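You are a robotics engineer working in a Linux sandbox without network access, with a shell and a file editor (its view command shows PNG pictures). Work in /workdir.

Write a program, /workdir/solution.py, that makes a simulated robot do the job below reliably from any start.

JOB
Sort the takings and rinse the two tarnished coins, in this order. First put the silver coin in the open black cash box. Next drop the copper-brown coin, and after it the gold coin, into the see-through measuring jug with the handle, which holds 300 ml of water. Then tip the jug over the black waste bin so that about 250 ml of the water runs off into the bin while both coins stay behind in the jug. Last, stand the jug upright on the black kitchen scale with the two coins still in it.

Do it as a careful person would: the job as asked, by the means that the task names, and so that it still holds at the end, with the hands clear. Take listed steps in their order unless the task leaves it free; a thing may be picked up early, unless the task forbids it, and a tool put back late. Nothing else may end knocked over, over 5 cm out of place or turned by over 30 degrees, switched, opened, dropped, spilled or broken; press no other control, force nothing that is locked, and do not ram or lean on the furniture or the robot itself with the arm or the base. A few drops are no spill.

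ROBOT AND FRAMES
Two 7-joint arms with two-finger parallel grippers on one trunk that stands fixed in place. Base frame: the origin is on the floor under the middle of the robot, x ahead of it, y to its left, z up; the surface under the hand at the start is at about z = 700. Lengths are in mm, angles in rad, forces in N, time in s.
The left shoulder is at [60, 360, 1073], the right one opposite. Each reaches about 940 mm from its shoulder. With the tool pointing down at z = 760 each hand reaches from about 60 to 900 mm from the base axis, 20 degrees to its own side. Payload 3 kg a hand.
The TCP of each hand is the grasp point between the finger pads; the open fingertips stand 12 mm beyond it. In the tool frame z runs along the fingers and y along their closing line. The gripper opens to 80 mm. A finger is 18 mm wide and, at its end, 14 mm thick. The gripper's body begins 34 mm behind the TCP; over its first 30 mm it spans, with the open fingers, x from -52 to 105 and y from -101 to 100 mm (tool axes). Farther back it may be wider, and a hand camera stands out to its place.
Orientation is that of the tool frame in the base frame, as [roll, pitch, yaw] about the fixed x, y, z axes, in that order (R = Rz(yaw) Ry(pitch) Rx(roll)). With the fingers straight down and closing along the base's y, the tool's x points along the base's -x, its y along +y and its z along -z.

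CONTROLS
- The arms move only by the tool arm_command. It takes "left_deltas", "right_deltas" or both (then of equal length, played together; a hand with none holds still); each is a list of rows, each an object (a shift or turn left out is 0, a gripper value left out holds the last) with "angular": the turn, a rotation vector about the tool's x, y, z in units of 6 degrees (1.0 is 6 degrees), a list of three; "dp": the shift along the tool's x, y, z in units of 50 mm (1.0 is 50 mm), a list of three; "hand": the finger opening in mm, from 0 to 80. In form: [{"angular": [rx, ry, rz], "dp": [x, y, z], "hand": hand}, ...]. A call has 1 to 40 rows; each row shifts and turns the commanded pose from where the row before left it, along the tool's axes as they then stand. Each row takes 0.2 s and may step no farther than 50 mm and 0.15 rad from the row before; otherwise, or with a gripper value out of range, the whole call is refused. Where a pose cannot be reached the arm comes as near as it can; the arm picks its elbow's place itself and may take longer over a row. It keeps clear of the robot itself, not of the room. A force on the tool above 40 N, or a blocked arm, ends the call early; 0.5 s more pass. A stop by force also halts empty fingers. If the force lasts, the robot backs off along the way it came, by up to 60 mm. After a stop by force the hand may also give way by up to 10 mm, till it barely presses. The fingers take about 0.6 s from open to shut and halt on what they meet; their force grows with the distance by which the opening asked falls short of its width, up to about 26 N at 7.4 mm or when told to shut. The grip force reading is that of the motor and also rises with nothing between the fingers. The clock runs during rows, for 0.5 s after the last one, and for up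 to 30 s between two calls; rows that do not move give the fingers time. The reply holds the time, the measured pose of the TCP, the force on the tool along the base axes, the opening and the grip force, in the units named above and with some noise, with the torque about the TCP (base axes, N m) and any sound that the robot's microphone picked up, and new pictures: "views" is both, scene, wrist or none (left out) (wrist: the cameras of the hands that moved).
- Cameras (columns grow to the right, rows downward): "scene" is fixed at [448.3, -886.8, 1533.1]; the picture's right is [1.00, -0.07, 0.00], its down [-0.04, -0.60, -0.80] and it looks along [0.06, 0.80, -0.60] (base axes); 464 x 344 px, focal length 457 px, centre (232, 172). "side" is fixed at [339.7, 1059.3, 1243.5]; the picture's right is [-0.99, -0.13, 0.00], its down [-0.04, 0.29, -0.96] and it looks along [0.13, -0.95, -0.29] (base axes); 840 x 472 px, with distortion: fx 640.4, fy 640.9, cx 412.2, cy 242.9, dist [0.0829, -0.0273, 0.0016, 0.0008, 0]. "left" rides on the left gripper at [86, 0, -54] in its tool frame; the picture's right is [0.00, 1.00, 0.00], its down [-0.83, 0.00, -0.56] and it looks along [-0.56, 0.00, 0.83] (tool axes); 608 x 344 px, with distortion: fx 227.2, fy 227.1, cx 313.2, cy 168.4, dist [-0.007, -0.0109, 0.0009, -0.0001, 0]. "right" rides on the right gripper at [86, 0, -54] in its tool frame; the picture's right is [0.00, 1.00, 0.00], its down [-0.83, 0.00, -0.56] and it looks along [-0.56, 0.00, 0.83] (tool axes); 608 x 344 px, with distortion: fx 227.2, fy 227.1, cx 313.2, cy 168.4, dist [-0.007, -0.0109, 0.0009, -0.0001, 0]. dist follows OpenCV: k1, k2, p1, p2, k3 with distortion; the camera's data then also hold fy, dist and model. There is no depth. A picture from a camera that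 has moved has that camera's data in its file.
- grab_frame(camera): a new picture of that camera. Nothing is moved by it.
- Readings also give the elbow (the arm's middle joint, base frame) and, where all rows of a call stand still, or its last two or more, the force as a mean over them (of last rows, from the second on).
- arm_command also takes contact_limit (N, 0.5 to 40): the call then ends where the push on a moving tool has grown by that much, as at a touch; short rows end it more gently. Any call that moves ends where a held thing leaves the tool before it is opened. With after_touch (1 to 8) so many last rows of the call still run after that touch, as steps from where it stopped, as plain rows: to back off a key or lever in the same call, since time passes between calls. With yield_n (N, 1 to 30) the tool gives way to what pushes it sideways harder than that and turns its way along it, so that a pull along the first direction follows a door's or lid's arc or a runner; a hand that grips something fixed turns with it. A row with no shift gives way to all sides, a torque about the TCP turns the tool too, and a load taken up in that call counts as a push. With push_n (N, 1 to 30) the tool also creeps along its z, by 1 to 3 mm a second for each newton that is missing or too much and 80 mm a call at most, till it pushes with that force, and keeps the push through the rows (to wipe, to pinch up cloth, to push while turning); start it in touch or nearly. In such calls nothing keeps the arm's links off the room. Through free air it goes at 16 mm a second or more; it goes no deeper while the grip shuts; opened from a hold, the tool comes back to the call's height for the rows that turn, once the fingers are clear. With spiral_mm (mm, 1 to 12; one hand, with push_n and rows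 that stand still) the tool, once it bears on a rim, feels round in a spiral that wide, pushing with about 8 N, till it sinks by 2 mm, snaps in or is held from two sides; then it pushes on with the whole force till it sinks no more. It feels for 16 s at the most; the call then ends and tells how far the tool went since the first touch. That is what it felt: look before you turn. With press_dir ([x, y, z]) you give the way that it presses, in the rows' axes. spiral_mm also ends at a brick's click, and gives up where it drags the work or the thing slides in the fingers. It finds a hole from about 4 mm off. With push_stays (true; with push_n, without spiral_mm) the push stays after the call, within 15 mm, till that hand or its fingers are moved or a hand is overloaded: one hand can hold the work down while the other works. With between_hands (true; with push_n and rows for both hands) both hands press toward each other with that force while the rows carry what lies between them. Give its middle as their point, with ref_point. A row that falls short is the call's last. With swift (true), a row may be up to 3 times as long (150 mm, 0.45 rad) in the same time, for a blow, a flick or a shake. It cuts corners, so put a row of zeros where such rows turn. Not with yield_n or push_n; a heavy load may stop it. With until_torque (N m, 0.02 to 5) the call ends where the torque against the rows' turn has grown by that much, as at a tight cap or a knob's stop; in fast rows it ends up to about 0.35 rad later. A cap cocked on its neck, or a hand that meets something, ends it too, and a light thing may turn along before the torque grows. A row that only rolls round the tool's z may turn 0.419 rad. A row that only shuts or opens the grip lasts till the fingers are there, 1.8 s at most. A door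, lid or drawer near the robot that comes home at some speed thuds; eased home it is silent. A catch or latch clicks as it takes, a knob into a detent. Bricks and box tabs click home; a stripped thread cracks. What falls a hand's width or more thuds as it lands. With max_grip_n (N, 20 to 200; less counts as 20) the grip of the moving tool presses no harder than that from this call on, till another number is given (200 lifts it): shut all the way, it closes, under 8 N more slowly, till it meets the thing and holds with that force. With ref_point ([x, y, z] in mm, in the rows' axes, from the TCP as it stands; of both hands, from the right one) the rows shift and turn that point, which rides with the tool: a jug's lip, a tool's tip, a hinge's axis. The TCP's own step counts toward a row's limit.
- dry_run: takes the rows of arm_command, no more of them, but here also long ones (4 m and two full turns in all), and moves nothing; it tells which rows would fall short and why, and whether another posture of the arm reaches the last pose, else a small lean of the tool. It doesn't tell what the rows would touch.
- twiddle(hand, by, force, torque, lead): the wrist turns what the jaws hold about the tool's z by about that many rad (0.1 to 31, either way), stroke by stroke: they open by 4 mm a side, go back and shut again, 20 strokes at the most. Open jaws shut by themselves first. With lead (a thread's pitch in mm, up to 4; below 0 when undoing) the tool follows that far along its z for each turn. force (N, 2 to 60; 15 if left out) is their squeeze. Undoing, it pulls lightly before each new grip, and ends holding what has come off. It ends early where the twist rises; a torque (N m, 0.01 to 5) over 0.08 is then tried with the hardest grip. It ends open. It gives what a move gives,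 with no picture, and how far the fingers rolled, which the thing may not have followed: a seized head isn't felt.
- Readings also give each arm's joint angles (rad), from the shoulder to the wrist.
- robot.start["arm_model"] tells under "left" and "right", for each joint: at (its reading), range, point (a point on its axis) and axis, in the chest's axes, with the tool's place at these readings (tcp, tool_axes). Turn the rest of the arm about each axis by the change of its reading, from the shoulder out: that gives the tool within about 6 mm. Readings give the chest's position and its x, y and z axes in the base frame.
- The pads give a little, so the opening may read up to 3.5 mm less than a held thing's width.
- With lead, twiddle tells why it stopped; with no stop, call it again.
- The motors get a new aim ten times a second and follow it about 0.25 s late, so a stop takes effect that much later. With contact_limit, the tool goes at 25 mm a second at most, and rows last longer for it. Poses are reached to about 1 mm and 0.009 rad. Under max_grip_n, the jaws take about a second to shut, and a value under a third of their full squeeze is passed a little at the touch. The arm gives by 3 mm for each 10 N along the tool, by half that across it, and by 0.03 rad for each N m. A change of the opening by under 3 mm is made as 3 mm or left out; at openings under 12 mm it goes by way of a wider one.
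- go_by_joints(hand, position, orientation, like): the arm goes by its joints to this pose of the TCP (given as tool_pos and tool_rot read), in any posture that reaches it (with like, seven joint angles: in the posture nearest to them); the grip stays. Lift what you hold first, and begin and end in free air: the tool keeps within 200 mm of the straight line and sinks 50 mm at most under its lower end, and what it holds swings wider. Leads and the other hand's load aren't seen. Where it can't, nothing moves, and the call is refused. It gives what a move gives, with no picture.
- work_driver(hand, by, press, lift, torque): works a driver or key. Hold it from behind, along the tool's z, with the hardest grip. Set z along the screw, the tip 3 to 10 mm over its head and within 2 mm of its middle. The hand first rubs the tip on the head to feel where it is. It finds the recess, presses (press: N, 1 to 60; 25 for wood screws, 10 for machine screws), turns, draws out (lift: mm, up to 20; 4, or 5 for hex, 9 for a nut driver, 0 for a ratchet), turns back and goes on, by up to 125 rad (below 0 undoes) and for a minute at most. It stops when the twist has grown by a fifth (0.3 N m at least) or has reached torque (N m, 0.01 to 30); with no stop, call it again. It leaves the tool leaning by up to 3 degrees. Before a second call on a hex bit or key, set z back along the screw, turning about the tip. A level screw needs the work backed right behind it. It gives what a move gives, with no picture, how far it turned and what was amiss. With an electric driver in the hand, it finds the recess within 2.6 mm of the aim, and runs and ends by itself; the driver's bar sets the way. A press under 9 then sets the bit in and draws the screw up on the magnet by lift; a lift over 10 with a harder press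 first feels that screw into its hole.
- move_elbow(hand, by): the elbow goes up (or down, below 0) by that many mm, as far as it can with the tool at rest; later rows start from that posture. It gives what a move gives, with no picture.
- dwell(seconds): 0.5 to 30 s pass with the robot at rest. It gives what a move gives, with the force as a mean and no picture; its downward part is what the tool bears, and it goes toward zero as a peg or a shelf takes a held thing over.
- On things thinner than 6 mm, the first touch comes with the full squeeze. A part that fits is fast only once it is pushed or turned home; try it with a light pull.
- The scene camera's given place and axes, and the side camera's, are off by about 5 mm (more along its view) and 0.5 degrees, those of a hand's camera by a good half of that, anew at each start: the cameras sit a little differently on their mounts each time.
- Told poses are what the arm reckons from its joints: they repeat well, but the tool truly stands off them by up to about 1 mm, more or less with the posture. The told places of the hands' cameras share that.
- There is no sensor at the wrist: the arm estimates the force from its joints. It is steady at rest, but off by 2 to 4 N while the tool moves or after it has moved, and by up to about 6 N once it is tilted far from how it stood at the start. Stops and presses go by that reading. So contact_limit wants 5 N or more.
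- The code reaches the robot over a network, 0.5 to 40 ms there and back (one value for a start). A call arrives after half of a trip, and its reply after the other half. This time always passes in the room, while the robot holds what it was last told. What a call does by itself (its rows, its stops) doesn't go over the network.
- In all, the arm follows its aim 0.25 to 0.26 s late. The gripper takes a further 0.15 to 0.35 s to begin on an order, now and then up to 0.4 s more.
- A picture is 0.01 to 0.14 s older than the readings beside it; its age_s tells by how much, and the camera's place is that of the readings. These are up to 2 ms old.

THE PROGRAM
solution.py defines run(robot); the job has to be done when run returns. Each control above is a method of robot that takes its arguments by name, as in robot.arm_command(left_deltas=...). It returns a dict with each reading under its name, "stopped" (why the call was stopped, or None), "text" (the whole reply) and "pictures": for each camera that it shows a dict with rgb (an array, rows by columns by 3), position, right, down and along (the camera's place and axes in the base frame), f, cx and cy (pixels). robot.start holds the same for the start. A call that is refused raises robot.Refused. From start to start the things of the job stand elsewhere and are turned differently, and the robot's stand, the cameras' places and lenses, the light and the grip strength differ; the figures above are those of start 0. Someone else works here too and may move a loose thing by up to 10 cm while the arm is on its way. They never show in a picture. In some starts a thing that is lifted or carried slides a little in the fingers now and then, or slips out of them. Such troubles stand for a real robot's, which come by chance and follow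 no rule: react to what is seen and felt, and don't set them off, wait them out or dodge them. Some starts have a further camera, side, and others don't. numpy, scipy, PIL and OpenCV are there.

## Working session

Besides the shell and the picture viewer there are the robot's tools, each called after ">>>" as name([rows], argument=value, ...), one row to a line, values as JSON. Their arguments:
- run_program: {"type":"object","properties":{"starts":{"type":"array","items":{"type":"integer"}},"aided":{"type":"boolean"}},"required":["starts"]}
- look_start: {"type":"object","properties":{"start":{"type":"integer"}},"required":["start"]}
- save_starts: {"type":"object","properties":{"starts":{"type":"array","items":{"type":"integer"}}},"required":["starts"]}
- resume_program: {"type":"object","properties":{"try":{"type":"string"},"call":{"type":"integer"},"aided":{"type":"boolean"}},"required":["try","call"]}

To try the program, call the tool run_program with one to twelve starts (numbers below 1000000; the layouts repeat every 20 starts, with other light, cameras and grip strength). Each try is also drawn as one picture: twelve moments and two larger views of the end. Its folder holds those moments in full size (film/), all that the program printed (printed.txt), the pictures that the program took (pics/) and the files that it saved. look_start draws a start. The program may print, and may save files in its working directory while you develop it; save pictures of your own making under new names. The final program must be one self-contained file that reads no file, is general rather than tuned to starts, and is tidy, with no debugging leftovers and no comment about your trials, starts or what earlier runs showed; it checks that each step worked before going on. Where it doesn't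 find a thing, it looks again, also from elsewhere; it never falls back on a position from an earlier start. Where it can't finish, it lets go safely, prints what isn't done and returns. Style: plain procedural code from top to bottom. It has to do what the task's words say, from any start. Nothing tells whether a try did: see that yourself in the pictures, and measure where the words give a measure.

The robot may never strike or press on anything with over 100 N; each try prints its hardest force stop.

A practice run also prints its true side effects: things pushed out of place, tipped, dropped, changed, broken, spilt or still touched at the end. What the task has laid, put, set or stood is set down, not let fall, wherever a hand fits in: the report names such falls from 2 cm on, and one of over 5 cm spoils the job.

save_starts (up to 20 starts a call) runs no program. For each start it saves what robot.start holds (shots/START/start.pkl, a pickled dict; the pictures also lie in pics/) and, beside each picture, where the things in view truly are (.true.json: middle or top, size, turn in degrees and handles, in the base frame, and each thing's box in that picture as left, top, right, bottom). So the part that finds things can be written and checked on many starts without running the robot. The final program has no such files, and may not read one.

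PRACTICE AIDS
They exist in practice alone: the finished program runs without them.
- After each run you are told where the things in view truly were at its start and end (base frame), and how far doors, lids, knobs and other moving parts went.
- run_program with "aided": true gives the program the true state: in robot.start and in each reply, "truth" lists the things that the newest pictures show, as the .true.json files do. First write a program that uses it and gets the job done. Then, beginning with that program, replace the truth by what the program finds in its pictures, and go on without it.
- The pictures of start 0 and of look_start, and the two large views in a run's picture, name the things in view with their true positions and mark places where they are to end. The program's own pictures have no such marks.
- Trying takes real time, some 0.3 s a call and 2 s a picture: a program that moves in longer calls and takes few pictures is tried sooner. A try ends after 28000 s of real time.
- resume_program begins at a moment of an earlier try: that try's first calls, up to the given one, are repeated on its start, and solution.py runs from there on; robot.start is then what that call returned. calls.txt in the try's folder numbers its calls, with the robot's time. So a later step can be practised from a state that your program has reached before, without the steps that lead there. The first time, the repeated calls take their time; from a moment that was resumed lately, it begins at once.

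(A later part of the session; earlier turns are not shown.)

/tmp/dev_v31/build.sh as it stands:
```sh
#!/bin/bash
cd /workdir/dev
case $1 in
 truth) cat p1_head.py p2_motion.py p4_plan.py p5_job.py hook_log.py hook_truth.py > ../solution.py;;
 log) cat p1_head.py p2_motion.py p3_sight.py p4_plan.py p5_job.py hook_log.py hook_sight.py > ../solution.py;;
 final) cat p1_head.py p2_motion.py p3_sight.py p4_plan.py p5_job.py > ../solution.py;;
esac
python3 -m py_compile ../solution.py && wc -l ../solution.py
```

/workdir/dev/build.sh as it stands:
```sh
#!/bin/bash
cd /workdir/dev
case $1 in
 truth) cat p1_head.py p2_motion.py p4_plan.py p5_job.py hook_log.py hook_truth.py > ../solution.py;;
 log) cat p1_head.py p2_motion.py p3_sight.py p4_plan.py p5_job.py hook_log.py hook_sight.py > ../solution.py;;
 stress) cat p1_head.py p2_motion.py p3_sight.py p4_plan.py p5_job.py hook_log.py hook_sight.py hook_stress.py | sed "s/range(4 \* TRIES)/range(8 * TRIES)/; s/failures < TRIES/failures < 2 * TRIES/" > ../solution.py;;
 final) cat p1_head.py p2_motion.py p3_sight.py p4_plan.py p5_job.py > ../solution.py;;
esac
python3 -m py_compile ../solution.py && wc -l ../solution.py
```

>>> run_program(starts=[132,133,134,135,136,137,138,139,140,141,142,143])

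```text
start 132: the program ran to its end; ended at 197 s after 134 calls; force stops 0; side effects: none; picture: runs/040_start132/film.png
truly, at the start (base frame, mm): coin middle [448.0, 152.0, 701.0], turned -177.0 degrees; cash box middle [549.0, -204.0, 726.0], turned -131.0 degrees; coin middle [416.0, 125.0, 701.0], turned 51.0 degrees; measuring jug middle [561.0, 107.0, 772.0], turned -51.0 degrees; coin middle [640.0, 350.0, 701.0], turned -135.0 degrees; waste bin middle [856.0, 417.0, 835.0], turned -135.0 degrees; kitchen scale pan top [854.0, 37.0, 718.0], turned -135.0 degrees
truly, at the end (base frame, mm): coin middle [532.0, -185.0, 705.0], turned 142.0 degrees; cash box middle [549.0, -204.0, 727.0], turned -131.0 degrees; coin middle [886.0, 25.0, 723.0], turned -140.0 degrees; measuring jug middle [845.0, 49.0, 790.0], turned 130.0 degrees; coin middle [870.0, 6.0, 723.0], turned -96.0 degrees; waste bin middle [856.0, 417.0, 835.0], turned -135.0 degrees; kitchen scale pan top [854.0, 37.0, 718.0], turned -135.0 degrees
truly, parts that move: cash box lid turns from 0 (shut) to 105 (open) degrees: 105 at the start, 105 to 105 on the way, 105 at the end; glass cleaner trigger turns from 0 (shut) to 20 (open) degrees: -0 at the start, -0 to -0 on the way, -0 at the end; cash box key turns from 0 (shut) to 90 (open) degrees: 0 at the start, 0 to 0 on the way, 0 at the end; kitchen scale tare button slides from 0 (shut) to 2 (open) mm: -0 at the start, -0 to -0 on the way, -0 at the end; cupboard door turns from 0 (shut) to 110 (open) degrees: 0 at the start, 0 to 0 on the way, 0 at the end; mailer lid turns from 0 (shut) to 125 (open) degrees: -0 at the start, -0 to -0 on the way, -0 at the end; equals key slides from 0 (shut) to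 2 (open) mm: -0 at the start, -0 to -0 on the way, -0 at the end; plus key slides from 0 (shut) to 2 (open) mm: -0 at the start, -0 to -0 on the way, -0 at the end
Done: the silver coin into the cash box
Done: the copper coin into the jug
Done: the gold coin into the jug
Done: pouring the water off
Done: the jug onto the scale

start 133: the program ran to its end; ended at 207 s after 133 calls; force stops 0; side effects: none; picture: runs/040_start133/film.png
truly, at the start (base frame, mm): coin middle [455.0, -220.0, 701.0], turned -90.0 degrees; cash box middle [815.0, -368.0, 726.0], turned -169.0 degrees; coin middle [464.0, -286.0, 701.0], turned 85.0 degrees; measuring jug middle [577.0, -201.0, 772.0], turned -93.0 degrees; coin middle [467.0, 92.0, 701.0], turned 26.0 degrees; waste bin middle [560.0, 300.0, 835.0], turned -90.0 degrees; kitchen scale pan top [828.0, 30.0, 718.0], turned -90.0 degrees
truly, at the end (base frame, mm): coin middle [816.0, -352.0, 705.0], turned -154.0 degrees; cash box middle [815.0, -368.0, 727.0], turned -169.0 degrees; coin middle [851.0, 40.0, 723.0], turned 86.0 degrees; measuring jug middle [810.0, 23.0, 790.0], turned -147.0 degrees; coin middle [836.0, 60.0, 723.0], turned -79.0 degrees; waste bin middle [560.0, 300.0, 835.0], turned -90.0 degrees; kitchen scale pan top [828.0, 30.0, 718.0], turned -90.0 degrees
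truly, parts that move: kitchen scale tare button slides from 0 (shut) to 2 (open) mm: -0 at the start, -0 to -0 on the way, -0 at the end; cash box key turns from 0 (shut) to 90 (open) degrees: 0 at the start, 0 to 0 on the way, 0 at the end; cupboard door turns from 0 (shut) to 110 (open) degrees: 0 at the start, 0 to 0 on the way, 0 at the end; cash box lid turns from 0 (shut) to 105 (open) degrees: 105 at the start, 105 to 105 on the way, 105 at the end; mailer lid turns from 0 (shut) to 125 (open) degrees: -0 at the start, -0 to -0 on the way, -0 at the end; equals key slides from 0 (shut) to 2 (open) mm: -0 at the start, -0 to -0 on the way, -0 at the end; plus key slides from 0 (shut) to 2 (open) mm: -0 at the start, -0 to -0 on the way, -0 at the end; minus key slides from 0 (shut) to 2 (open) mm: -0 at the start, -0 to -0 on the way, -0 at the end
Done: the silver coin into the cash box
Done: the copper coin into the jug
Done: the gold coin into the jug
Done: pouring the water off
Done: the jug onto the scale

start 134: the program ran to its end; ended at 274 s after 164 calls; force stops 0; side effects: none; picture: runs/040_start134/film.png
truly, at the start (base frame, mm): coin middle [466.0, -195.0, 701.0], turned -165.0 degrees; cash box middle [766.0, -344.0, 726.0], turned -161.0 degrees; coin middle [472.0, -271.0, 701.0], turned 177.0 degrees; measuring jug middle [577.0, -112.0, 772.0], turned -172.0 degrees; coin middle [455.0, 100.0, 701.0], turned -90.0 degrees; waste bin middle [560.0, 300.0, 835.0], turned -90.0 degrees; kitchen scale pan top [828.0, 30.0, 718.0], turned -90.0 degrees
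truly, at the end (base frame, mm): coin middle [763.0, -333.0, 705.0], turned 94.0 degrees; cash box middle [766.0, -344.0, 727.0], turned -161.0 degrees; coin middle [839.0, -1.0, 723.0], turned 134.0 degrees; measuring jug middle [827.0, 46.0, 790.0], turned 111.0 degrees; coin middle [860.0, 11.0, 723.0], turned -24.0 degrees; waste bin middle [560.0, 300.0, 835.0], turned -90.0 degrees; kitchen scale pan top [828.0, 30.0, 718.0], turned -90.0 degrees
truly, parts that move: kitchen scale tare button slides from 0 (shut) to 2 (open) mm: -0 at the start, -0 to -0 on the way, -0 at the end; cash box key turns from 0 (shut) to 90 (open) degrees: 0 at the start, 0 to 0 on the way, 0 at the end; cash box lid turns from 0 (shut) to 105 (open) degrees: 105 at the start, 105 to 105 on the way, 105 at the end; cupboard door turns from 0 (shut) to 110 (open) degrees: 0 at the start, 0 to 0 on the way, 0 at the end; mailer lid turns from 0 (shut) to 125 (open) degrees: -0 at the start, -0 to -0 on the way, -0 at the end; equals key slides from 0 (shut) to 2 (open) mm: -0 at the start, -0 to -0 on the way, -0 at the end; plus key slides from 0 (shut) to 2 (open) mm: -0 at the start, -0 to -0 on the way, -0 at the end; minus key slides from 0 (shut) to 2 (open) mm: -0 at the start, -0 to -0 on the way, -0 at the end
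Done: the silver coin into the cash box
Done: the copper coin into the jug
Done: the gold coin into the jug
Done: pouring the water off
Done: the jug onto the scale

start 135: the program ran to its end; ended at 245 s after 158 calls; force stops 0; side effects: none; picture: runs/040_start135/film.png
truly, at the start (base frame, mm): coin middle [380.0, 35.0, 701.0], turned 35.0 degrees; cash box middle [525.0, -236.0, 726.0], turned 139.0 degrees; coin middle [357.0, -4.0, 701.0], turned -135.0 degrees; measuring jug middle [563.0, 31.0, 772.0], turned 117.0 degrees; coin middle [640.0, 279.0, 701.0], turned -135.0 degrees; waste bin middle [856.0, 346.0, 835.0], turned -135.0 degrees; kitchen scale pan top [854.0, -34.0, 718.0], turned -135.0 degrees
truly, at the end (base frame, mm): coin middle [538.0, -223.0, 705.0], turned -82.0 degrees; cash box middle [525.0, -236.0, 727.0], turned 139.0 degrees; coin middle [873.0, -41.0, 723.0], turned 78.0 degrees; measuring jug middle [830.0, -30.0, 790.0], turned 148.0 degrees; coin middle [872.0, -42.0, 725.0], turned 61.0 degrees; waste bin middle [856.0, 346.0, 835.0], turned -135.0 degrees
truly, parts that move: cash box lid turns from 0 (shut) to 105 (open) degrees: 105 at the start, 105 to 105 on the way, 105 at the end; glass cleaner trigger turns from 0 (shut) to 20 (open) degrees: -0 at the start, -0 to -0 on the way, -0 at the end; cash box key turns from 0 (shut) to 90 (open) degrees: 0 at the start, 0 to 0 on the way, 0 at the end; kitchen scale tare button slides from 0 (shut) to 2 (open) mm: -0 at the start, -0 to -0 on the way, -0 at the end; cupboard door turns from 0 (shut) to 110 (open) degrees: 0 at the start, 0 to 0 on the way, 0 at the end; mailer lid turns from 0 (shut) to 125 (open) degrees: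 -0 at the start, -0 to -0 on the way, -0 at the end; equals key slides from 0 (shut) to 2 (open) mm: -0 at the start, -0 to -0 on the way, -0 at the end; plus key slides from 0 (shut) to 2 (open) mm: -0 at the start, -0 to -0 on the way, -0 at the end
Done: the silver coin into the cash box
Done: the copper coin into the jug
Done: the gold coin into the jug
Done: pouring the water off
Done: the jug onto the scale

start 136: the program ran to its end; ended at 308 s after 205 calls; force stops 0; side effects: none; picture: runs/040_start136/film.png
truly, at the start (base frame, mm): coin middle [466.0, 49.0, 701.0], turned -151.0 degrees; cash box middle [624.0, -302.0, 726.0], turned -36.0 degrees; coin middle [392.0, -39.0, 701.0], turned -135.0 degrees; measuring jug middle [612.0, 8.0, 772.0], turned -44.0 degrees; coin middle [675.0, 244.0, 701.0], turned -135.0 degrees; waste bin middle [891.0, 311.0, 835.0], turned -135.0 degrees; kitchen scale pan top [890.0, -69.0, 718.0], turned -135.0 degrees
truly, at the end (base frame, mm): coin middle [673.0, -358.0, 705.0], turned -113.0 degrees; cash box middle [624.0, -302.0, 727.0], turned -36.0 degrees; coin middle [916.0, -51.0, 723.0], turned 140.0 degrees; measuring jug middle [876.0, -77.0, 790.0], turned -166.0 degrees; coin middle [925.0, -73.0, 723.0], turned 162.0 degrees; waste bin middle [891.0, 311.0, 835.0], turned -135.0 degrees; kitchen scale pan top [890.0, -69.0, 718.0], turned -135.0 degrees
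truly, parts that move: cash box lid turns from 0 (shut) to 105 (open) degrees: 105 at the start, 105 to 105 on the way, 105 at the end; kitchen scale tare button slides from 0 (shut) to 2 (open) mm: -0 at the start, -0 to -0 on the way, -0 at the end; cupboard door turns from 0 (shut) to 110 (open) degrees: 0 at the start, 0 to 0 on the way, 0 at the end; cash box key turns from 0 (shut) to 90 (open) degrees: 0 at the start, 0 to 0 on the way, 0 at the end; mailer lid turns from 0 (shut) to 125 (open) degrees: -0 at the start, -0 to -0 on the way, -0 at the end; equals key slides from 0 (shut) to 2 (open) mm: -0 at the start, -0 to -0 on the way, -0 at the end; plus key slides from 0 (shut) to 2 (open) mm: -0 at the start, -0 to -0 on the way, -0 at the end; minus key slides from 0 (shut) to 2 (open) mm: -0 at the start, -0 to -0 on the way, -0 at the end
Done: the silver coin into the cash box
Done: the copper coin into the jug
Done: the gold coin into the jug
Done: pouring the water off
Done: the jug onto the scale

start 137: the program ran to its end; ended at 381 s after 144 calls; force stops 0; side effects: coin on the floor; picture: runs/040_start137/film.png
truly, at the start (base frame, mm): coin middle [515.0, 161.0, 701.0], turned 92.0 degrees; cash box middle [541.0, -167.0, 726.0], turned -54.0 degrees; coin middle [416.0, 36.0, 701.0], turned 104.0 degrees; measuring jug middle [609.0, 100.0, 772.0], turned 61.0 degrees; coin middle [675.0, 315.0, 701.0], turned -135.0 degrees; waste bin middle [891.0, 382.0, 835.0], turned -135.0 degrees; kitchen scale pan top [890.0, 2.0, 718.0], turned -135.0 degrees
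truly, at the end (base frame, mm): coin middle [492.0, 267.0, 1.0], turned 81.0 degrees; cash box middle [541.0, -167.0, 726.0], turned -54.0 degrees; coin middle [416.0, 36.0, 701.0], turned 104.0 degrees; measuring jug middle [609.0, 100.0, 772.0], turned 61.0 degrees; coin middle [675.0, 315.0, 701.0], turned -135.0 degrees; waste bin middle [891.0, 382.0, 835.0], turned -135.0 degrees; kitchen scale pan top [890.0, 2.0, 718.0], turned -135.0 degrees
truly, parts that move: cash box lid turns from 0 (shut) to 105 (open) degrees: 105 at the start, 105 to 105 on the way, 105 at the end; kitchen scale tare button slides from 0 (shut) to 2 (open) mm: -0 at the start, -0 to -0 on the way, -0 at the end; cash box key turns from 0 (shut) to 90 (open) degrees: 0 at the start, 0 to 0 on the way, 0 at the end; cupboard door turns from 0 (shut) to 110 (open) degrees: 0 at the start, 0 to 0 on the way, 0 at the end; glass cleaner trigger turns from 0 (shut) to 20 (open) degrees: -0 at the start, -0 to -0 on the way, -0 at the end
Held up: the silver is not where it was.
Held up: these were not found: silver.
Held up: these were not found: silver.
Held up: these were not found: silver.
Not done: the silver coin into the cash box; the copper coin into the jug; the gold coin into the jug; pouring the water off; the jug onto the scale

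start 138: the program ran to its end; ended at 214 s after 134 calls; force stops 0; side effects: none; picture: runs/040_start138/film.png
truly, at the start (base frame, mm): coin middle [398.0, -128.0, 701.0], turned 34.0 degrees; cash box middle [672.0, -305.0, 726.0], turned -17.0 degrees; coin middle [392.0, -188.0, 701.0], turned -120.0 degrees; measuring jug middle [520.0, -65.0, 772.0], turned -90.0 degrees; coin middle [405.0, 150.0, 701.0], turned -90.0 degrees; waste bin middle [510.0, 350.0, 835.0], turned -90.0 degrees; kitchen scale pan top [778.0, 80.0, 718.0], turned -90.0 degrees; cash box lid middle [711.0, -181.0, 834.0], turned to 105.0 degrees (shut 0.0, open 105.0)
truly, at the end (base frame, mm): coin middle [668.0, -317.0, 705.0], turned 69.0 degrees; cash box middle [672.0, -305.0, 727.0], turned -17.0 degrees; coin middle [791.0, 50.0, 723.0], turned 12.0 degrees; measuring jug middle [786.0, 96.0, 790.0], turned 71.0 degrees; coin middle [767.0, 50.0, 723.0], turned 147.0 degrees; waste bin middle [510.0, 350.0, 835.0], turned -90.0 degrees; kitchen scale pan top [778.0, 80.0, 718.0], turned -90.0 degrees
truly, parts that move: cash box lid turns from 0 (shut) to 105 (open) degrees: 105 at the start, 105 to 105 on the way, 105 at the end; kitchen scale tare button slides from 0 (shut) to 2 (open) mm: -0 at the start, -0 to -0 on the way, -0 at the end; cash box key turns from 0 (shut) to 90 (open) degrees: 0 at the start, 0 to 0 on the way, 0 at the end; cupboard door turns from 0 (shut) to 110 (open) degrees: 0 at the start, 0 to 0 on the way, 0 at the end; mailer lid turns from 0 (shut) to 125 (open) degrees: -0 at the start, -0 to -0 on the way, -0 at the end; equals key slides from 0 (shut) to 2 (open) mm: -0 at the start, -0 to -0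 on the way, -0 at the end; plus key slides from 0 (shut) to 2 (open) mm: -0 at the start, -0 to -0 on the way, -0 at the end; minus key slides from 0 (shut) to 2 (open) mm: -0 at the start, -0 to -0 on the way, -0 at the end
Done: the silver coin into the cash box
Done: the copper coin into the jug
Done: the gold coin into the jug
Done: pouring the water off
Done: the jug onto the scale

start 139: the program ran to its end; ended at 201 s after 130 calls; force stops 0; side effects: none; picture: runs/040_start139/film.png
truly, at the start (base frame, mm): coin middle [414.0, 124.0, 701.0], turned -135.0 degrees; cash box middle [539.0, -209.0, 726.0], turned -43.0 degrees; coin middle [357.0, 67.0, 701.0], turned -135.0 degrees; measuring jug middle [566.0, 112.0, 772.0], turned 83.0 degrees; coin middle [631.0, 332.0, 701.0], turned 87.0 degrees; waste bin middle [856.0, 417.0, 835.0], turned -135.0 degrees; kitchen scale pan top [854.0, 37.0, 718.0], turned -135.0 degrees; cash box lid middle [627.0, -113.0, 834.0], turned to 105.0 degrees (shut 0.0, open 105.0)
truly, at the end (base frame, mm): coin middle [528.0, -220.0, 705.0], turned -87.0 degrees; cash box middle [539.0, -209.0, 727.0], turned -43.0 degrees; coin middle [877.0, 12.0, 723.0], turned -99.0 degrees; measuring jug middle [849.0, 51.0, 790.0], turned 120.0 degrees; coin middle [881.0, 13.0, 725.0], turned -130.0 degrees; waste bin middle [856.0, 417.0, 835.0], turned -135.0 degrees; kitchen scale pan top [854.0, 37.0, 718.0], turned -135.0 degrees
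truly, parts that move: cash box lid turns from 0 (shut) to 105 (open) degrees: 105 at the start, 105 to 105 on the way, 105 at the end; glass cleaner trigger turns from 0 (shut) to 20 (open) degrees: -0 at the start, -0 to -0 on the way, -0 at the end; kitchen scale tare button slides from 0 (shut) to 2 (open) mm: -0 at the start, -0 to -0 on the way, -0 at the end; cash box key turns from 0 (shut) to 90 (open) degrees: 0 at the start, 0 to 0 on the way, 0 at the end; cupboard door turns from 0 (shut) to 110 (open) degrees: 0 at the start, 0 to 0 on the way, 0 at the end; mailer lid turns from 0 (shut) to 125 (open) degrees: -0 at the start, -0 to -0 on the way, -0 at the end; equals key slides from 0 (shut) to 2 (open) mm: -0 at the start, -0 to -0 on the way, -0 at the end; plus key slides from 0 (shut) to 2 (open) mm: -0 at the start, -0 to -0 on the way, -0 at the end
Done: the silver coin into the cash box
Done: the copper coin into the jug
Done: the gold coin into the jug
Done: pouring the water off
Done: the jug onto the scale

start 140: the program ran to its end; ended at 235 s after 146 calls; force stops 0; side effects: none; picture: runs/040_start140/film.png
truly, at the start (base frame, mm): coin middle [390.0, -129.0, 701.0], turned -98.0 degrees; cash box middle [773.0, -312.0, 726.0], turned -177.0 degrees; coin middle [405.0, -250.0, 701.0], turned -90.0 degrees; measuring jug middle [520.0, -50.0, 772.0], turned 130.0 degrees; coin middle [405.0, 150.0, 701.0], turned -90.0 degrees; waste bin middle [510.0, 350.0, 835.0], turned -90.0 degrees; kitchen scale pan top [778.0, 80.0, 718.0], turned -90.0 degrees
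truly, at the end (base frame, mm): coin middle [773.0, -298.0, 705.0], turned 136.0 degrees; cash box middle [773.0, -312.0, 727.0], turned -177.0 degrees; coin middle [768.0, 49.0, 723.0], turned 118.0 degrees; measuring jug middle [787.0, 93.0, 790.0], turned 72.0 degrees; coin middle [792.0, 45.0, 723.0], turned -128.0 degrees; waste bin middle [510.0, 350.0, 835.0], turned -90.0 degrees; kitchen scale pan top [778.0, 80.0, 718.0], turned -90.0 degrees
truly, parts that move: cash box lid turns from 0 (shut) to 105 (open) degrees: 105 at the start, 105 to 105 on the way, 105 at the end; kitchen scale tare button slides from 0 (shut) to 2 (open) mm: -0 at the start, -0 to -0 on the way, -0 at the end; cash box key turns from 0 (shut) to 90 (open) degrees: 0 at the start, 0 to 0 on the way, 0 at the end; cupboard door turns from 0 (shut) to 110 (open) degrees: 0 at the start, 0 to 0 on the way, 0 at the end; glass cleaner trigger turns from 0 (shut) to 20 (open) degrees: -0 at the start, -0 to -0 on the way, -0 at the end; mailer lid turns from 0 (shut) to 125 (open) degrees: -0 at the start, -0 to -0 on the way, -0 at the end; equals key slides from 0 (shut) to 2 (open) mm: -0 at the start, -0 to -0 on the way, -0 at the end; plus key slides from 0 (shut) to 2 (open) mm: -0 at the start, -0 to -0 on the way, -0 at the end
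Done: the silver coin into the cash box
Done: the copper coin into the jug
Done: the gold coin into the jug
Done: pouring the water off
Done: the jug onto the scale

start 141: the program ran to its end; ended at 221 s after 147 calls; force stops 1, the hardest at 40 N; side effects: none; picture: runs/040_start141/film.png
truly, at the start (base frame, mm): coin middle [401.0, 26.0, 701.0], turned -22.0 degrees; cash box middle [540.0, -311.0, 726.0], turned -35.0 degrees; coin middle [322.0, -39.0, 701.0], turned -135.0 degrees; measuring jug middle [522.0, -9.0, 772.0], turned 48.0 degrees; coin middle [605.0, 244.0, 701.0], turned -135.0 degrees; waste bin middle [820.0, 311.0, 835.0], turned -135.0 degrees; kitchen scale pan top [819.0, -69.0, 718.0], turned -135.0 degrees; cash box lid middle [616.0, -205.0, 834.0], turned to 105.0 degrees (shut 0.0, open 105.0)
truly, at the end (base frame, mm): coin middle [404.0, 19.0, 701.0], turned -26.0 degrees; cash box middle [540.0, -311.0, 726.0], turned -35.0 degrees; coin middle [838.0, -100.0, 723.0], turned -106.0 degrees; measuring jug middle [806.0, -65.0, 790.0], turned 150.0 degrees; coin middle [852.0, -80.0, 723.0], turned -8.0 degrees; waste bin middle [820.0, 311.0, 835.0], turned -135.0 degrees; kitchen scale pan top [819.0, -69.0, 718.0], turned -135.0 degrees
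truly, parts that move: cash box lid turns from 0 (shut) to 105 (open) degrees: 105 at the start, 105 to 105 on the way, 105 at the end; glass cleaner trigger turns from 0 (shut) to 20 (open) degrees: -0 at the start, -0 to -0 on the way, -0 at the end; kitchen scale tare button slides from 0 (shut) to 2 (open) mm: -0 at the start, -0 to -0 on the way, -0 at the end; cash box key turns from 0 (shut) to 90 (open) degrees: 0 at the start, 0 to 0 on the way, 0 at the end; cupboard door turns from 0 (shut) to 110 (open) degrees: 0 at the start, 0 to 0 on the way, 0 at the end; mailer lid turns from 0 (shut) to 125 (open) degrees: -0 at the start, -0 to -0 on the way, -0 at the end; equals key slides from 0 (shut) to 2 (open) mm: -0 at the start, -0 to -0 on the way, -0 at the end; plus key slides from 0 (shut) to 2 (open) mm: -0 at the start, -0 to -0 on the way, -0 at the end
Done: the silver coin into the cash box
Done: the copper coin into the jug
Done: the gold coin into the jug
Done: pouring the water off
Done: the jug onto the scale

start 142: the program ran to its end; ended at 234 s after 151 calls; force stops 0; side effects: none; picture: runs/040_start142/film.png
truly, at the start (base frame, mm): coin middle [449.0, 88.0, 701.0], turned -135.0 degrees; cash box middle [595.0, -269.0, 726.0], turned 144.0 degrees; coin middle [420.0, 54.0, 701.0], turned 37.0 degrees; measuring jug middle [561.0, 37.0, 772.0], turned -35.0 degrees; coin middle [656.0, 313.0, 701.0], turned -118.0 degrees; waste bin middle [891.0, 382.0, 835.0], turned -135.0 degrees; kitchen scale pan top [890.0, 2.0, 718.0], turned -135.0 degrees
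truly, at the end (base frame, mm): coin middle [609.0, -250.0, 705.0], turned 144.0 degrees; cash box middle [595.0, -269.0, 727.0], turned 144.0 degrees; coin middle [908.0, 14.0, 723.0], turned -69.0 degrees; measuring jug middle [865.0, -7.0, 790.0], turned -160.0 degrees; coin middle [910.0, 12.0, 725.0], turned 84.0 degrees; waste bin middle [891.0, 382.0, 835.0], turned -135.0 degrees; kitchen scale pan top [890.0, 2.0, 718.0], turned -135.0 degrees
truly, parts that move: cash box lid turns from 0 (shut) to 105 (open) degrees: 105 at the start, 105 to 105 on the way, 105 at the end; cash box key turns from 0 (shut) to 90 (open) degrees: 0 at the start, 0 to 0 on the way, 0 at the end; kitchen scale tare button slides from 0 (shut) to 2 (open) mm: -0 at the start, -0 to -0 on the way, -0 at the end; cupboard door turns from 0 (shut) to 110 (open) degrees: 0 at the start, 0 to 0 on the way, 0 at the end; mailer lid turns from 0 (shut) to 125 (open) degrees: -0 at the start, -0 to -0 on the way, -0 at the end; point key slides from 0 (shut) to 2 (open) mm: -0 at the start, -0 to -0 on the way, -0 at the end; top drawer slides from 0 (shut) to 380 (open) mm: 0 at the start, 0 to 0 on the way, 0 at the end
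Done: the silver coin into the cash box
Done: the copper coin into the jug
Done: the gold coin into the jug
Done: pouring the water off
Done: the jug onto the scale

start 143: the program ran to its end; ended at 544 s after 276 calls; force stops 0; side effects: water jug was dropped, not set down; picture: runs/040_start143/film.png
truly, at the start (base frame, mm): coin middle [461.0, 153.0, 701.0], turned -164.0 degrees; cash box middle [570.0, -250.0, 726.0], turned -46.0 degrees; coin middle [392.0, 81.0, 701.0], turned 65.0 degrees; measuring jug middle [594.0, 114.0, 772.0], turned 46.0 degrees; coin middle [640.0, 350.0, 701.0], turned -135.0 degrees; waste bin middle [856.0, 417.0, 835.0], turned -135.0 degrees; kitchen scale pan top [854.0, 37.0, 718.0], turned -135.0 degrees
truly, at the end (base frame, mm): coin middle [557.0, -272.0, 705.0], turned -174.0 degrees; cash box middle [570.0, -250.0, 727.0], turned -46.0 degrees; coin middle [512.0, 93.0, 701.0], turned 52.0 degrees; measuring jug middle [799.0, 70.0, 790.0], turned -143.0 degrees; coin middle [828.0, 80.0, 723.0], turned 93.0 degrees; waste bin middle [856.0, 417.0, 835.0], turned -135.0 degrees; kitchen scale pan top [856.0, 36.0, 718.0], turned -134.0 degrees
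truly, parts that move: cash box lid turns from 0 (shut) to 105 (open) degrees: 105 at the start, 105 to 105 on the way, 105 at the end; glass cleaner trigger turns from 0 (shut) to 20 (open) degrees: -0 at the start, -0 to -0 on the way, -0 at the end; kitchen scale tare button slides from 0 (shut) to 2 (open) mm: -0 at the start, -0 to -0 on the way, -0 at the end; cupboard door turns from 0 (shut) to 110 (open) degrees: 0 at the start, 0 to 0 on the way, 0 at the end; cash box key turns from 0 (shut) to 90 (open) degrees: 0 at the start, 0 to 0 on the way, 0 at the end; mailer lid turns from 0 (shut) to 125 (open) degrees: -0 at the start, -0 to -0 on the way, -0 at the end; equals key slides from 0 (shut) to 2 (open) mm: -0 at the start, -0 to -0 on the way, -0 at the end; three key slides from 0 (shut) to 2 (open) mm: -0 at the start, -0 to -0 on the way, -0 at the end
Done: the silver coin into the cash box
Done: the copper coin into the jug
Done: the gold coin into the jug
Done: pouring the water off
Held up: the jug slipped out of the fingers.
Held up: these were not found: jug.
Held up: these were not found: jug.
Held up: these were not found: jug.
Not done: the jug onto the scale
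```

```bash
cd /workdir/runs; ls 040_start141 040_start141/pics | head -60 | tr '\n' ' '; echo; sed -n 1,75p 040_start141/calls.txt | cut -c1-150 | tr '\n' ';'
```

```text
040_start141: calls.txt film film.png pics printed.txt solution.py  040_start141/pics: 000_left.json 000_left.png 000_right.json 000_right.png 000_scene.json 000_scene.png 000_side.json 000_side.png 001_scene.json 001_scene.png 002_left.json 002_left.png 003_right.json 003_right.png 006_left.json 006_left.png 009_left.json 009_left.png 013_right.json 013_right.png 015_right.json 015_right.png 019_scene.json 019_scene.png 020_left.json 020_left.png 021_right.json 021_right.png 023_right.json 023_right.png 025_right.json 025_right.png 034_scene.json 034_scene.png 035_left.json 035_left.png 036_right.json 036_right.png 043_right.json 043_right.png 047_right.json 047_right.png 050_right.json 050_right.png 052_right.json 052_right.png 055_right.json 055_right.png 065_scene.json 065_scene.png 066_left.json 
1 0.1 s grab_frame;2 0.1 s grab_frame;3 0.1 s grab_frame;4 3.2 s arm_command;5 4.9 s arm_command;6 4.9 s grab_frame;7 7.2 s arm_command;8 7.2 s grab_frame;9 10.2 s arm_command;10 13.5 s arm_command;11 13.5 s grab_frame;12 15.8 s arm_command;13 15.8 s grab_frame;14 26.0 s arm_command;15 29.4 s arm_command;16 29.4 s grab_frame;17 29.4 s grab_frame;18 29.5 s grab_frame;19 30.8 s arm_command;20 30.8 s grab_frame;21 32.9 s arm_command;22 33.0 s grab_frame;23 34.8 s arm_command;24 36.8 s arm_command;25 37.8 s arm_command;26 39.1 s arm_command;27 40.4 s arm_command;28 44.4 s arm_command;29 44.4 s grab_frame;30 44.4 s grab_frame;31 44.5 s grab_frame;32 48.6 s arm_command;33 50.5 s arm_command;34 51.4 s arm_command;35 52.4 s dwell;36 54.3 s arm_command;37 54.4 s grab_frame;38 57.1 s arm_command;39 59.6 s arm_command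;40 59.6 s grab_frame;41 62.9 s arm_command;42 63.0 s grab_frame;43 66.3 s arm_command;44 66.3 s grab_frame;45 68.8 s arm_command;46 68.8 s grab_frame;47 73.4 s arm_command;48 74.5 s arm_command;49 79.5 s arm_command;50 81.4 s arm_command;51 85.3 s go_by_joints;52 87.0 s arm_command;53 87.0 s grab_frame;54 87.1 s grab_frame;55 87.1 s grab_frame;56 88.5 s arm_command;57 88.6 s grab_frame;58 90.5 s arm_command;59 90.6 s grab_frame;60 92.5 s arm_command;61 93.2 s arm_command;62 93.9 s arm_command;63 96.2 s arm_command;64 97.8 s arm_command;65 99.1 s arm_command;66 100.4 s arm_command;67 104.0 s arm_command;68 104.0 s grab_frame;69 104.1 s grab_frame;70 104.1 s grab_frame;71 106.3 s arm_command;72 108.3 s arm_command;73 109.4 s arm_command;74 110.4 s dwell;75 112.3 s arm_command;
```

View /workdir/runs/040_start141/film.png

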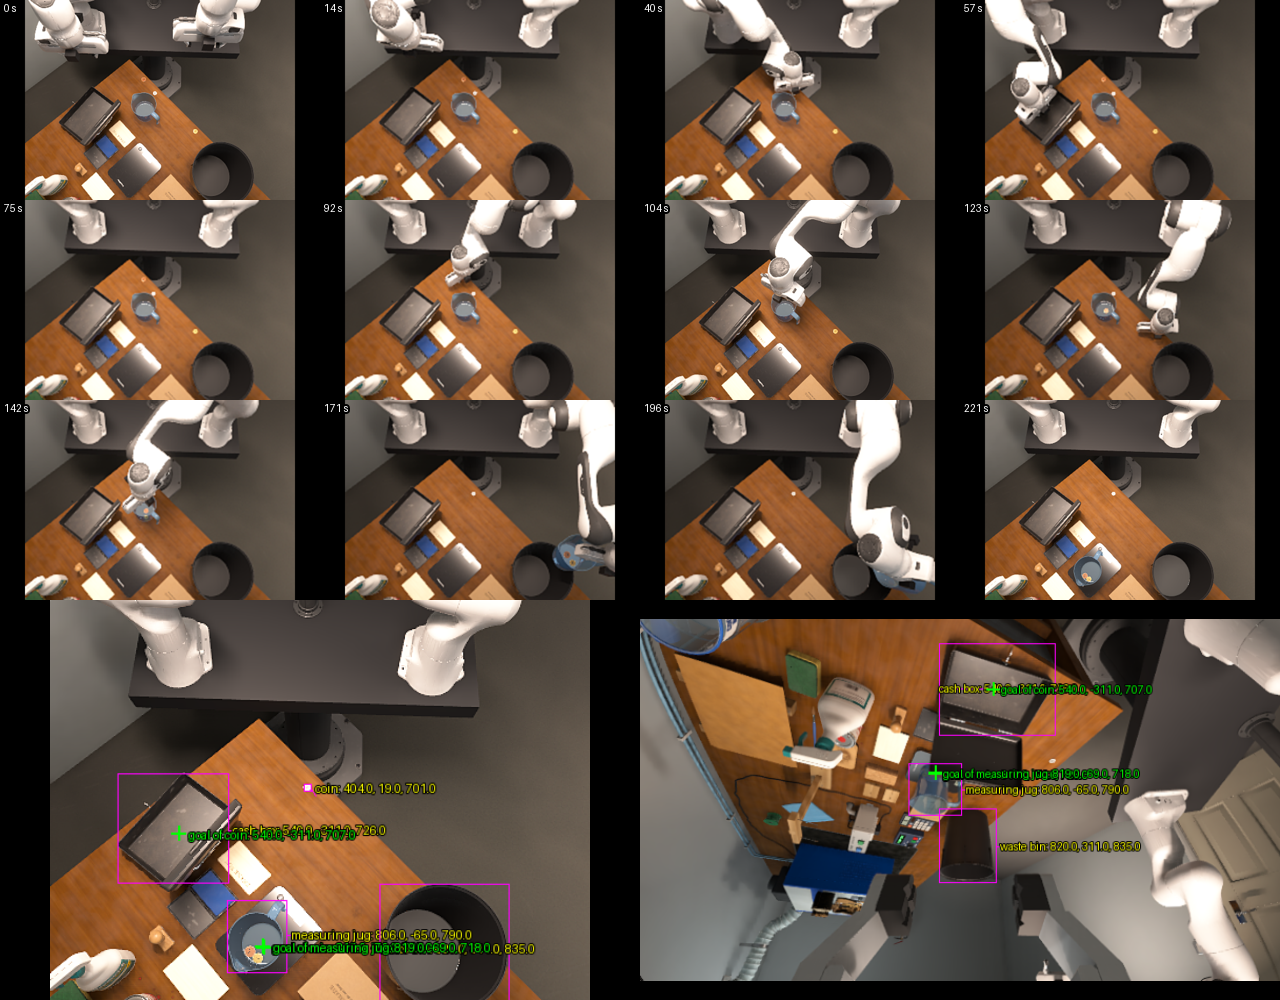

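```bash
cd /workdir/dev; cat mkres.sh; cat > ../solution.py <<'E'
def run(robot):
    print(robot.start["text"][:1500])
    r = robot.arm_command(right_deltas=[{"hand": 0}], views="wrist")
    print(r["text"][:1500])
E
cd ../runs; sed -n 1,60p 040_start137/calls.txt | cut -c1-150 | sed 's/ s arm_command/a/; s/ s grab_frame/g/' | tr '\n' ';'; echo;  sed -n 1,276p 040_start143/calls.txt | cut -c1-150 | sed 's/ s arm_command/a/; s/ s grab_frame/g/' | tr '\n' ';'
```

```text
#!/bin/bash
# mkres.sh "python code run on w before the first survey" [nsteps to skip] [last step]
cd /workdir/dev; ./build.sh log
cat >> ../solution.py <<EOF

_survey = survey
def survey(w):
    if not DEV.get('began'):
        DEV['began'] = 1
        steps = inspect.stack(0)[2].frame.f_locals['steps']
        steps[:] = steps[${2:-0}:${3:-5}]
        $1
    return _survey(w)
_slide_coin = slide_coin
def slide_coin(w, name, hand, slant, goal):
    T('  SLIDE', name, hand, slant, w['things'][name], goal); _slide_coin(w, name, hand, slant, goal); T('  SLID to', w['things'][name])
EOF
1 0.1g;2 0.1g;3 0.2g;4 3.3a;5 5.3a;6 5.3g;7 7.5a;8 7.5g;9 10.7a;10 13.9a;11 13.9g;12 16.1a;13 16.2g;14 27.7a;15 28.8a;16 32.7a;17 32.7g;18 32.8g;19 32.8g;20 34.1a;21 34.1g;22 36.2a;23 36.2g;24 38.2a;25 40.5a;26 42.1a;27 43.2a;28 45.3a;29 49.5a;30 50.6a;31 56.4a;32 56.5g;33 56.5g;34 56.5g;35 58.7a;36 58.8g;37 60.3a;38 61.4a;39 61.4g;40 61.4g;41 61.5g;42 66.7a;43 69.9a;44 69.9g;45 72.3a;46 72.3g;47 75.5a;48 78.8a;49 78.8g;50 81.2a;51 81.2g;52 93.8a;53 96.2a;54 96.2g;55 99.5a;56 99.5g;57 104.2a;58 106.8a;59 106.8g;60 110.1a;
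1 0.1g;2 0.1g;3 0.1g;4 3.6a;5 5.8a;6 5.8g;7 8.2a;8 8.2g;9 11.4a;10 14.8a;11 14.8g;12 17.0a;13 17.1g;14 27.9a;15 31.7a;16 31.7g;17 31.7g;18 31.7g;19 33.1a;20 33.2g;21 35.3a;22 35.3g;23 37.2a;24 37.9a;25 38.6a;26 41.0a;27 42.6a;28 43.9a;29 45.2a;30 48.7a;31 50.0a;32 51.4a;33 51.4g;34 55.6a;35 55.6g;36 55.6g;37 55.6g;38 57.1a;39 57.1g;40 59.2a;41 59.2g;42 61.0a;43 63.5a;44 65.1a;45 66.4a;46 67.7a;47 71.2a;48 71.2g;49 71.2g;50 71.2g;51 75.4a;52 77.3a;53 78.4a;54 79.4 s dwell;55 81.3a;56 81.3g;57 83.5a;58 86.5a;59 86.6g;60 86.6g;61 86.6g;62 88.0a;63 88.0g;64 90.2a;65 90.2g;66 92.1a;67 94.4a;68 96.0a;69 97.3a;70 98.7a;71 99.8a;72 101.9a;73 101.9g;74 104.7a;75 104.7g;76 104.7g;77 104.7g;78 106.2a;79 106.2g;80 108.3a;81 108.3g;82 110.2a;83 111.0a;84 111.7a;85 114.5a;86 116.1a;87 117.4a;88 118.7a;89 121.7a;90 123.0a;91 124.3a;92 124.3g;93 126.4a;94 126.4g;95 132.2a;96 133.3a;97 136.9a;98 136.9g;99 136.9g;100 136.9g;101 138.5a;102 138.5g;103 140.5a;104 140.6g;105 142.6a;106 143.3a;107 145.7a;108 146.8a;109 148.1a;110 149.4a;111 153.2a;112 153.2g;113 153.2g;114 153.3g;115 155.5a;116 157.4a;117 158.6a;118 159.6 s dwell;119 161.5a;120 161.5g;121 168.4a;122 172.2a;123 172.9a;124 172.9g;125 174.7a;126 174.7g;127 176.0a;128 179.1a;129 180.9a;130 182.4a;131 184.3a;132 185.8 s dwell;133 187.6a;134 193.2a;135 194.4a;136 195.1a;137 195.1g;138 202.8a;139 203.6a;140 203.6g;141 205.3a;142 205.3g;143 206.5a;144 209.6a;145 211.5a;146 213.0a;147 214.5a;148 214.5g;149 220.8a;150 220.8g;151 220.8g;152 220.9g;153 224.3a;154 225.0a;155 225.0g;156 225.0g;157 225.1g;158 229.7a;159 229.7g;160 233.0a;161 233.0g;162 235.2a;163 235.2g;164 239.8 s dwell;165 242.5a;166 245.6a;167 251.0a;168 252.6 s dwell;169 254.3a;170 256.0a;171 257.3a;172 257.3g;173 257.3g;174 257.4g;175 261.5a;176 261.5g;177 263.9a;178 263.9g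;179 267.1a;180 270.3a;181 270.3g;182 272.5a;183 272.5g;184 283.5a;185 286.0a;186 286.0g;187 288.7a;188 288.7g;189 292.3a;190 294.6a;191 294.6g;192 297.3a;193 297.3g;194 311.2a;195 315.2a;196 315.2g;197 316.9 s move_elbow;198 320.2a;199 320.2g;200 322.4a;201 326.3a;202 326.3g;203 328.1 s move_elbow;204 331.6a;205 331.6g;206 346.0g;207 346.1g;208 346.1g;209 348.4a;210 351.7a;211 351.7g;212 354.1a;213 354.1g;214 357.1a;215 360.4a;216 360.5g;217 362.8a;218 362.8g;219 374.4a;220 376.7a;221 376.7g;222 379.4a;223 379.4g;224 383.1a;225 385.4a;226 385.4g;227 387.8a;228 387.9g;229 401.9a;230 406.6a;231 406.6g;232 408.6 s move_elbow;233 412.6a;234 412.7g;235 415.0a;236 418.9a;237 418.9g;238 420.9 s move_elbow;239 424.1a;240 424.2g;241 440.8g;242 440.8g;243 440.8g;244 443.3a;245 447.4a;246 447.4g;247 450.5a;248 450.5g;249 453.8a;250 457.1a;251 457.1g;252 459.4a;253 459.4g;254 471.0a;255 473.4a;256 473.4g;257 475.9a;258 475.9g;259 480.4a;260 482.8a;261 482.8g;262 485.3a;263 485.3g;264 501.2a;265 505.1a;266 505.1g;267 507.3 s move_elbow;268 510.6a;269 510.6g;270 513.0a;271 516.9a;272 516.9g;273 519.1 s move_elbow;274 522.4a;275 522.4g;276 543.7a;
```

>>> resume_program(try="040_start141", call=24, aided=true)

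```text
start 141: the program ran to its end; ended at 38 s after 1 calls; force stops 1, the hardest at 40 N; side effects: coin is still touched; picture: runs/041_start141/film.png
truly, at the start (base frame, mm): coin middle [401.0, 26.0, 701.0], turned -22.0 degrees; cash box middle [540.0, -311.0, 726.0], turned -35.0 degrees; coin middle [322.0, -39.0, 701.0], turned -135.0 degrees; measuring jug middle [522.0, -9.0, 772.0], turned 48.0 degrees; coin middle [605.0, 244.0, 701.0], turned -135.0 degrees; waste bin middle [820.0, 311.0, 835.0], turned -135.0 degrees; kitchen scale pan top [819.0, -69.0, 718.0], turned -135.0 degrees; cash box lid middle [616.0, -205.0, 834.0], turned to 105.0 degrees (shut 0.0, open 105.0)
truly, at the end (base frame, mm): coin middle [404.0, 19.0, 701.0], turned -26.0 degrees; cash box middle [540.0, -311.0, 726.0], turned -35.0 degrees; coin middle [322.0, -39.0, 701.0], turned -135.0 degrees; measuring jug middle [522.0, -9.0, 772.0], turned 48.0 degrees; coin middle [605.0, 244.0, 701.0], turned -135.0 degrees; waste bin middle [820.0, 311.0, 835.0], turned -135.0 degrees; kitchen scale pan top [819.0, -69.0, 718.0], turned -135.0 degrees; plywood card middle [629.0, -134.0, 701.0], turned -135.0 degrees; kitchen scale tare button middle [706.0, -35.0, 719.0], slid to -0.0 (shut 0.0, open 2.0); cash box lid middle [616.0, -205.0, 834.0], turned to 105.0 degrees (shut 0.0, open 105.0); cupboard door middle [478.0, 104.0, 376.0], turned to 0.0 degrees (shut 0.0, open 110.0); ink pad middle [725.0, -229.0, 708.0], turned -135.0 degrees; kitchen scale middle [806.0, -56.0, 709.0], turned -135.0 degrees; cash box key middle [480.0, -396.0, 732.0], turned to 0.0 degrees (shut 0.0, open 90.0)
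truly, parts that move: cash box lid turns from 0 (shut) to 105 (open) degrees: 105 at the start, 105 to 105 on the way, 105 at the end; kitchen scale tare button slides from 0 (shut) to 2 (open) mm: -0 at the start, -0 to -0 on the way, -0 at the end; cash box key turns from 0 (shut) to 90 (open) degrees: 0 at the start, 0 to 0 on the way, 0 at the end; cupboard door turns from 0 (shut) to 110 (open) degrees: 0 at the start, 0 to 0 on the way, 0 at the end
time_s: 36.8
left_tool_pos: [521.1, 560.1, 1278.5]
left_tool_rot: [-3.142, 0.353, 1.89]
left_ft_force: [-0.2, 0.0, 0.0]
left_moment: [0.02, 0.05, 0.13]
left_grip_width: 80.1
left_grasp_force: 0.1
left_joint angles: [-0.108, -0.138, -0.403, 1.7, 0.291, 1.635, -1.749]
left_elbow: [88.0, 396.1, 1395.9]
right_tool_pos: [403.3, 26.8, 714.8]
right_tool_rot: [-3.141, 0.096, -2.885]
right_ft_force: [-0.6, 1.8, -1.9]
right_moment: [0.02, -0.07, 0.12]
right_grip_width: 42.0
right_grasp_force: 0.0
right_joint angles: [0.698, 0.658, 0.075, 2.26, -0.585, 0.166, 1.073]
right_elbow: [254.0, -189.0, 1273.1]
right joints allow a turn about the tool's z of: [2.269, -5.061]
chest position: [-0.1, -0.0, 1073.0]
chest axes: [[1.0, 0.0, 0.0], [0.0, 1.0, 0.0], [0.0, 0.0, 1.0]]
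stopped in row 7 (right hand): the force on the tool changed by as much as was asked; the commanded pose now lies on the row's line, as far along as the tool got
time_s: 37.8
left_tool_pos: [521.2, 560.2, 1278.4]
left_tool_rot: [-3.142, 0.353, 1.89]
left_ft_force: [0.0, -0.2, 0.1]
left_mean force: [-0.24, 0.05, 0.05]
left_moment: [0.06, 0.06, 0.16]
left_grip_width: 80.1
left_grasp_force: 0.0
left_joint angles: [-0.108, -0.138, -0.405, 1.7, 0.291, 1.635, -1.749]
left_elbow: [88.0, 396.1, 1395.9]
right_tool_pos: [403.3, 26.5, 715.1]
right_tool_rot: [-3.14, 0.096, -2.885]
right_ft_force: [-1.3, 0.1, 1.1]
right_mean force: [-0.72, 1.34, -0.25]
right_moment: [0.18, -0.17, 0.02]
right_grip_width: 18.9
right_grasp_force: 0.4
right_joint angles: [0.7, 0.656, 0.073, 2.262, -0.585, 0.168, 1.073]
right_elbow: [254.0, -189.0, 1273.1]
right joints allow a turn about the tool's z of: [2.269, -5.061]
chest position: [-0.1, -0.0, 1073.0]
chest axes: [[1.0, 0.0, 0.0], [0.0, 1.0, 0.0], [0.0, 0.0, 1.0]]
stops so far: 1, the hardest at 40 N
stopped in row 1 (right hand): the force on the tool passed its limit at 40 N (the readings are from after the stop); the commanded pose is now the measured one
```

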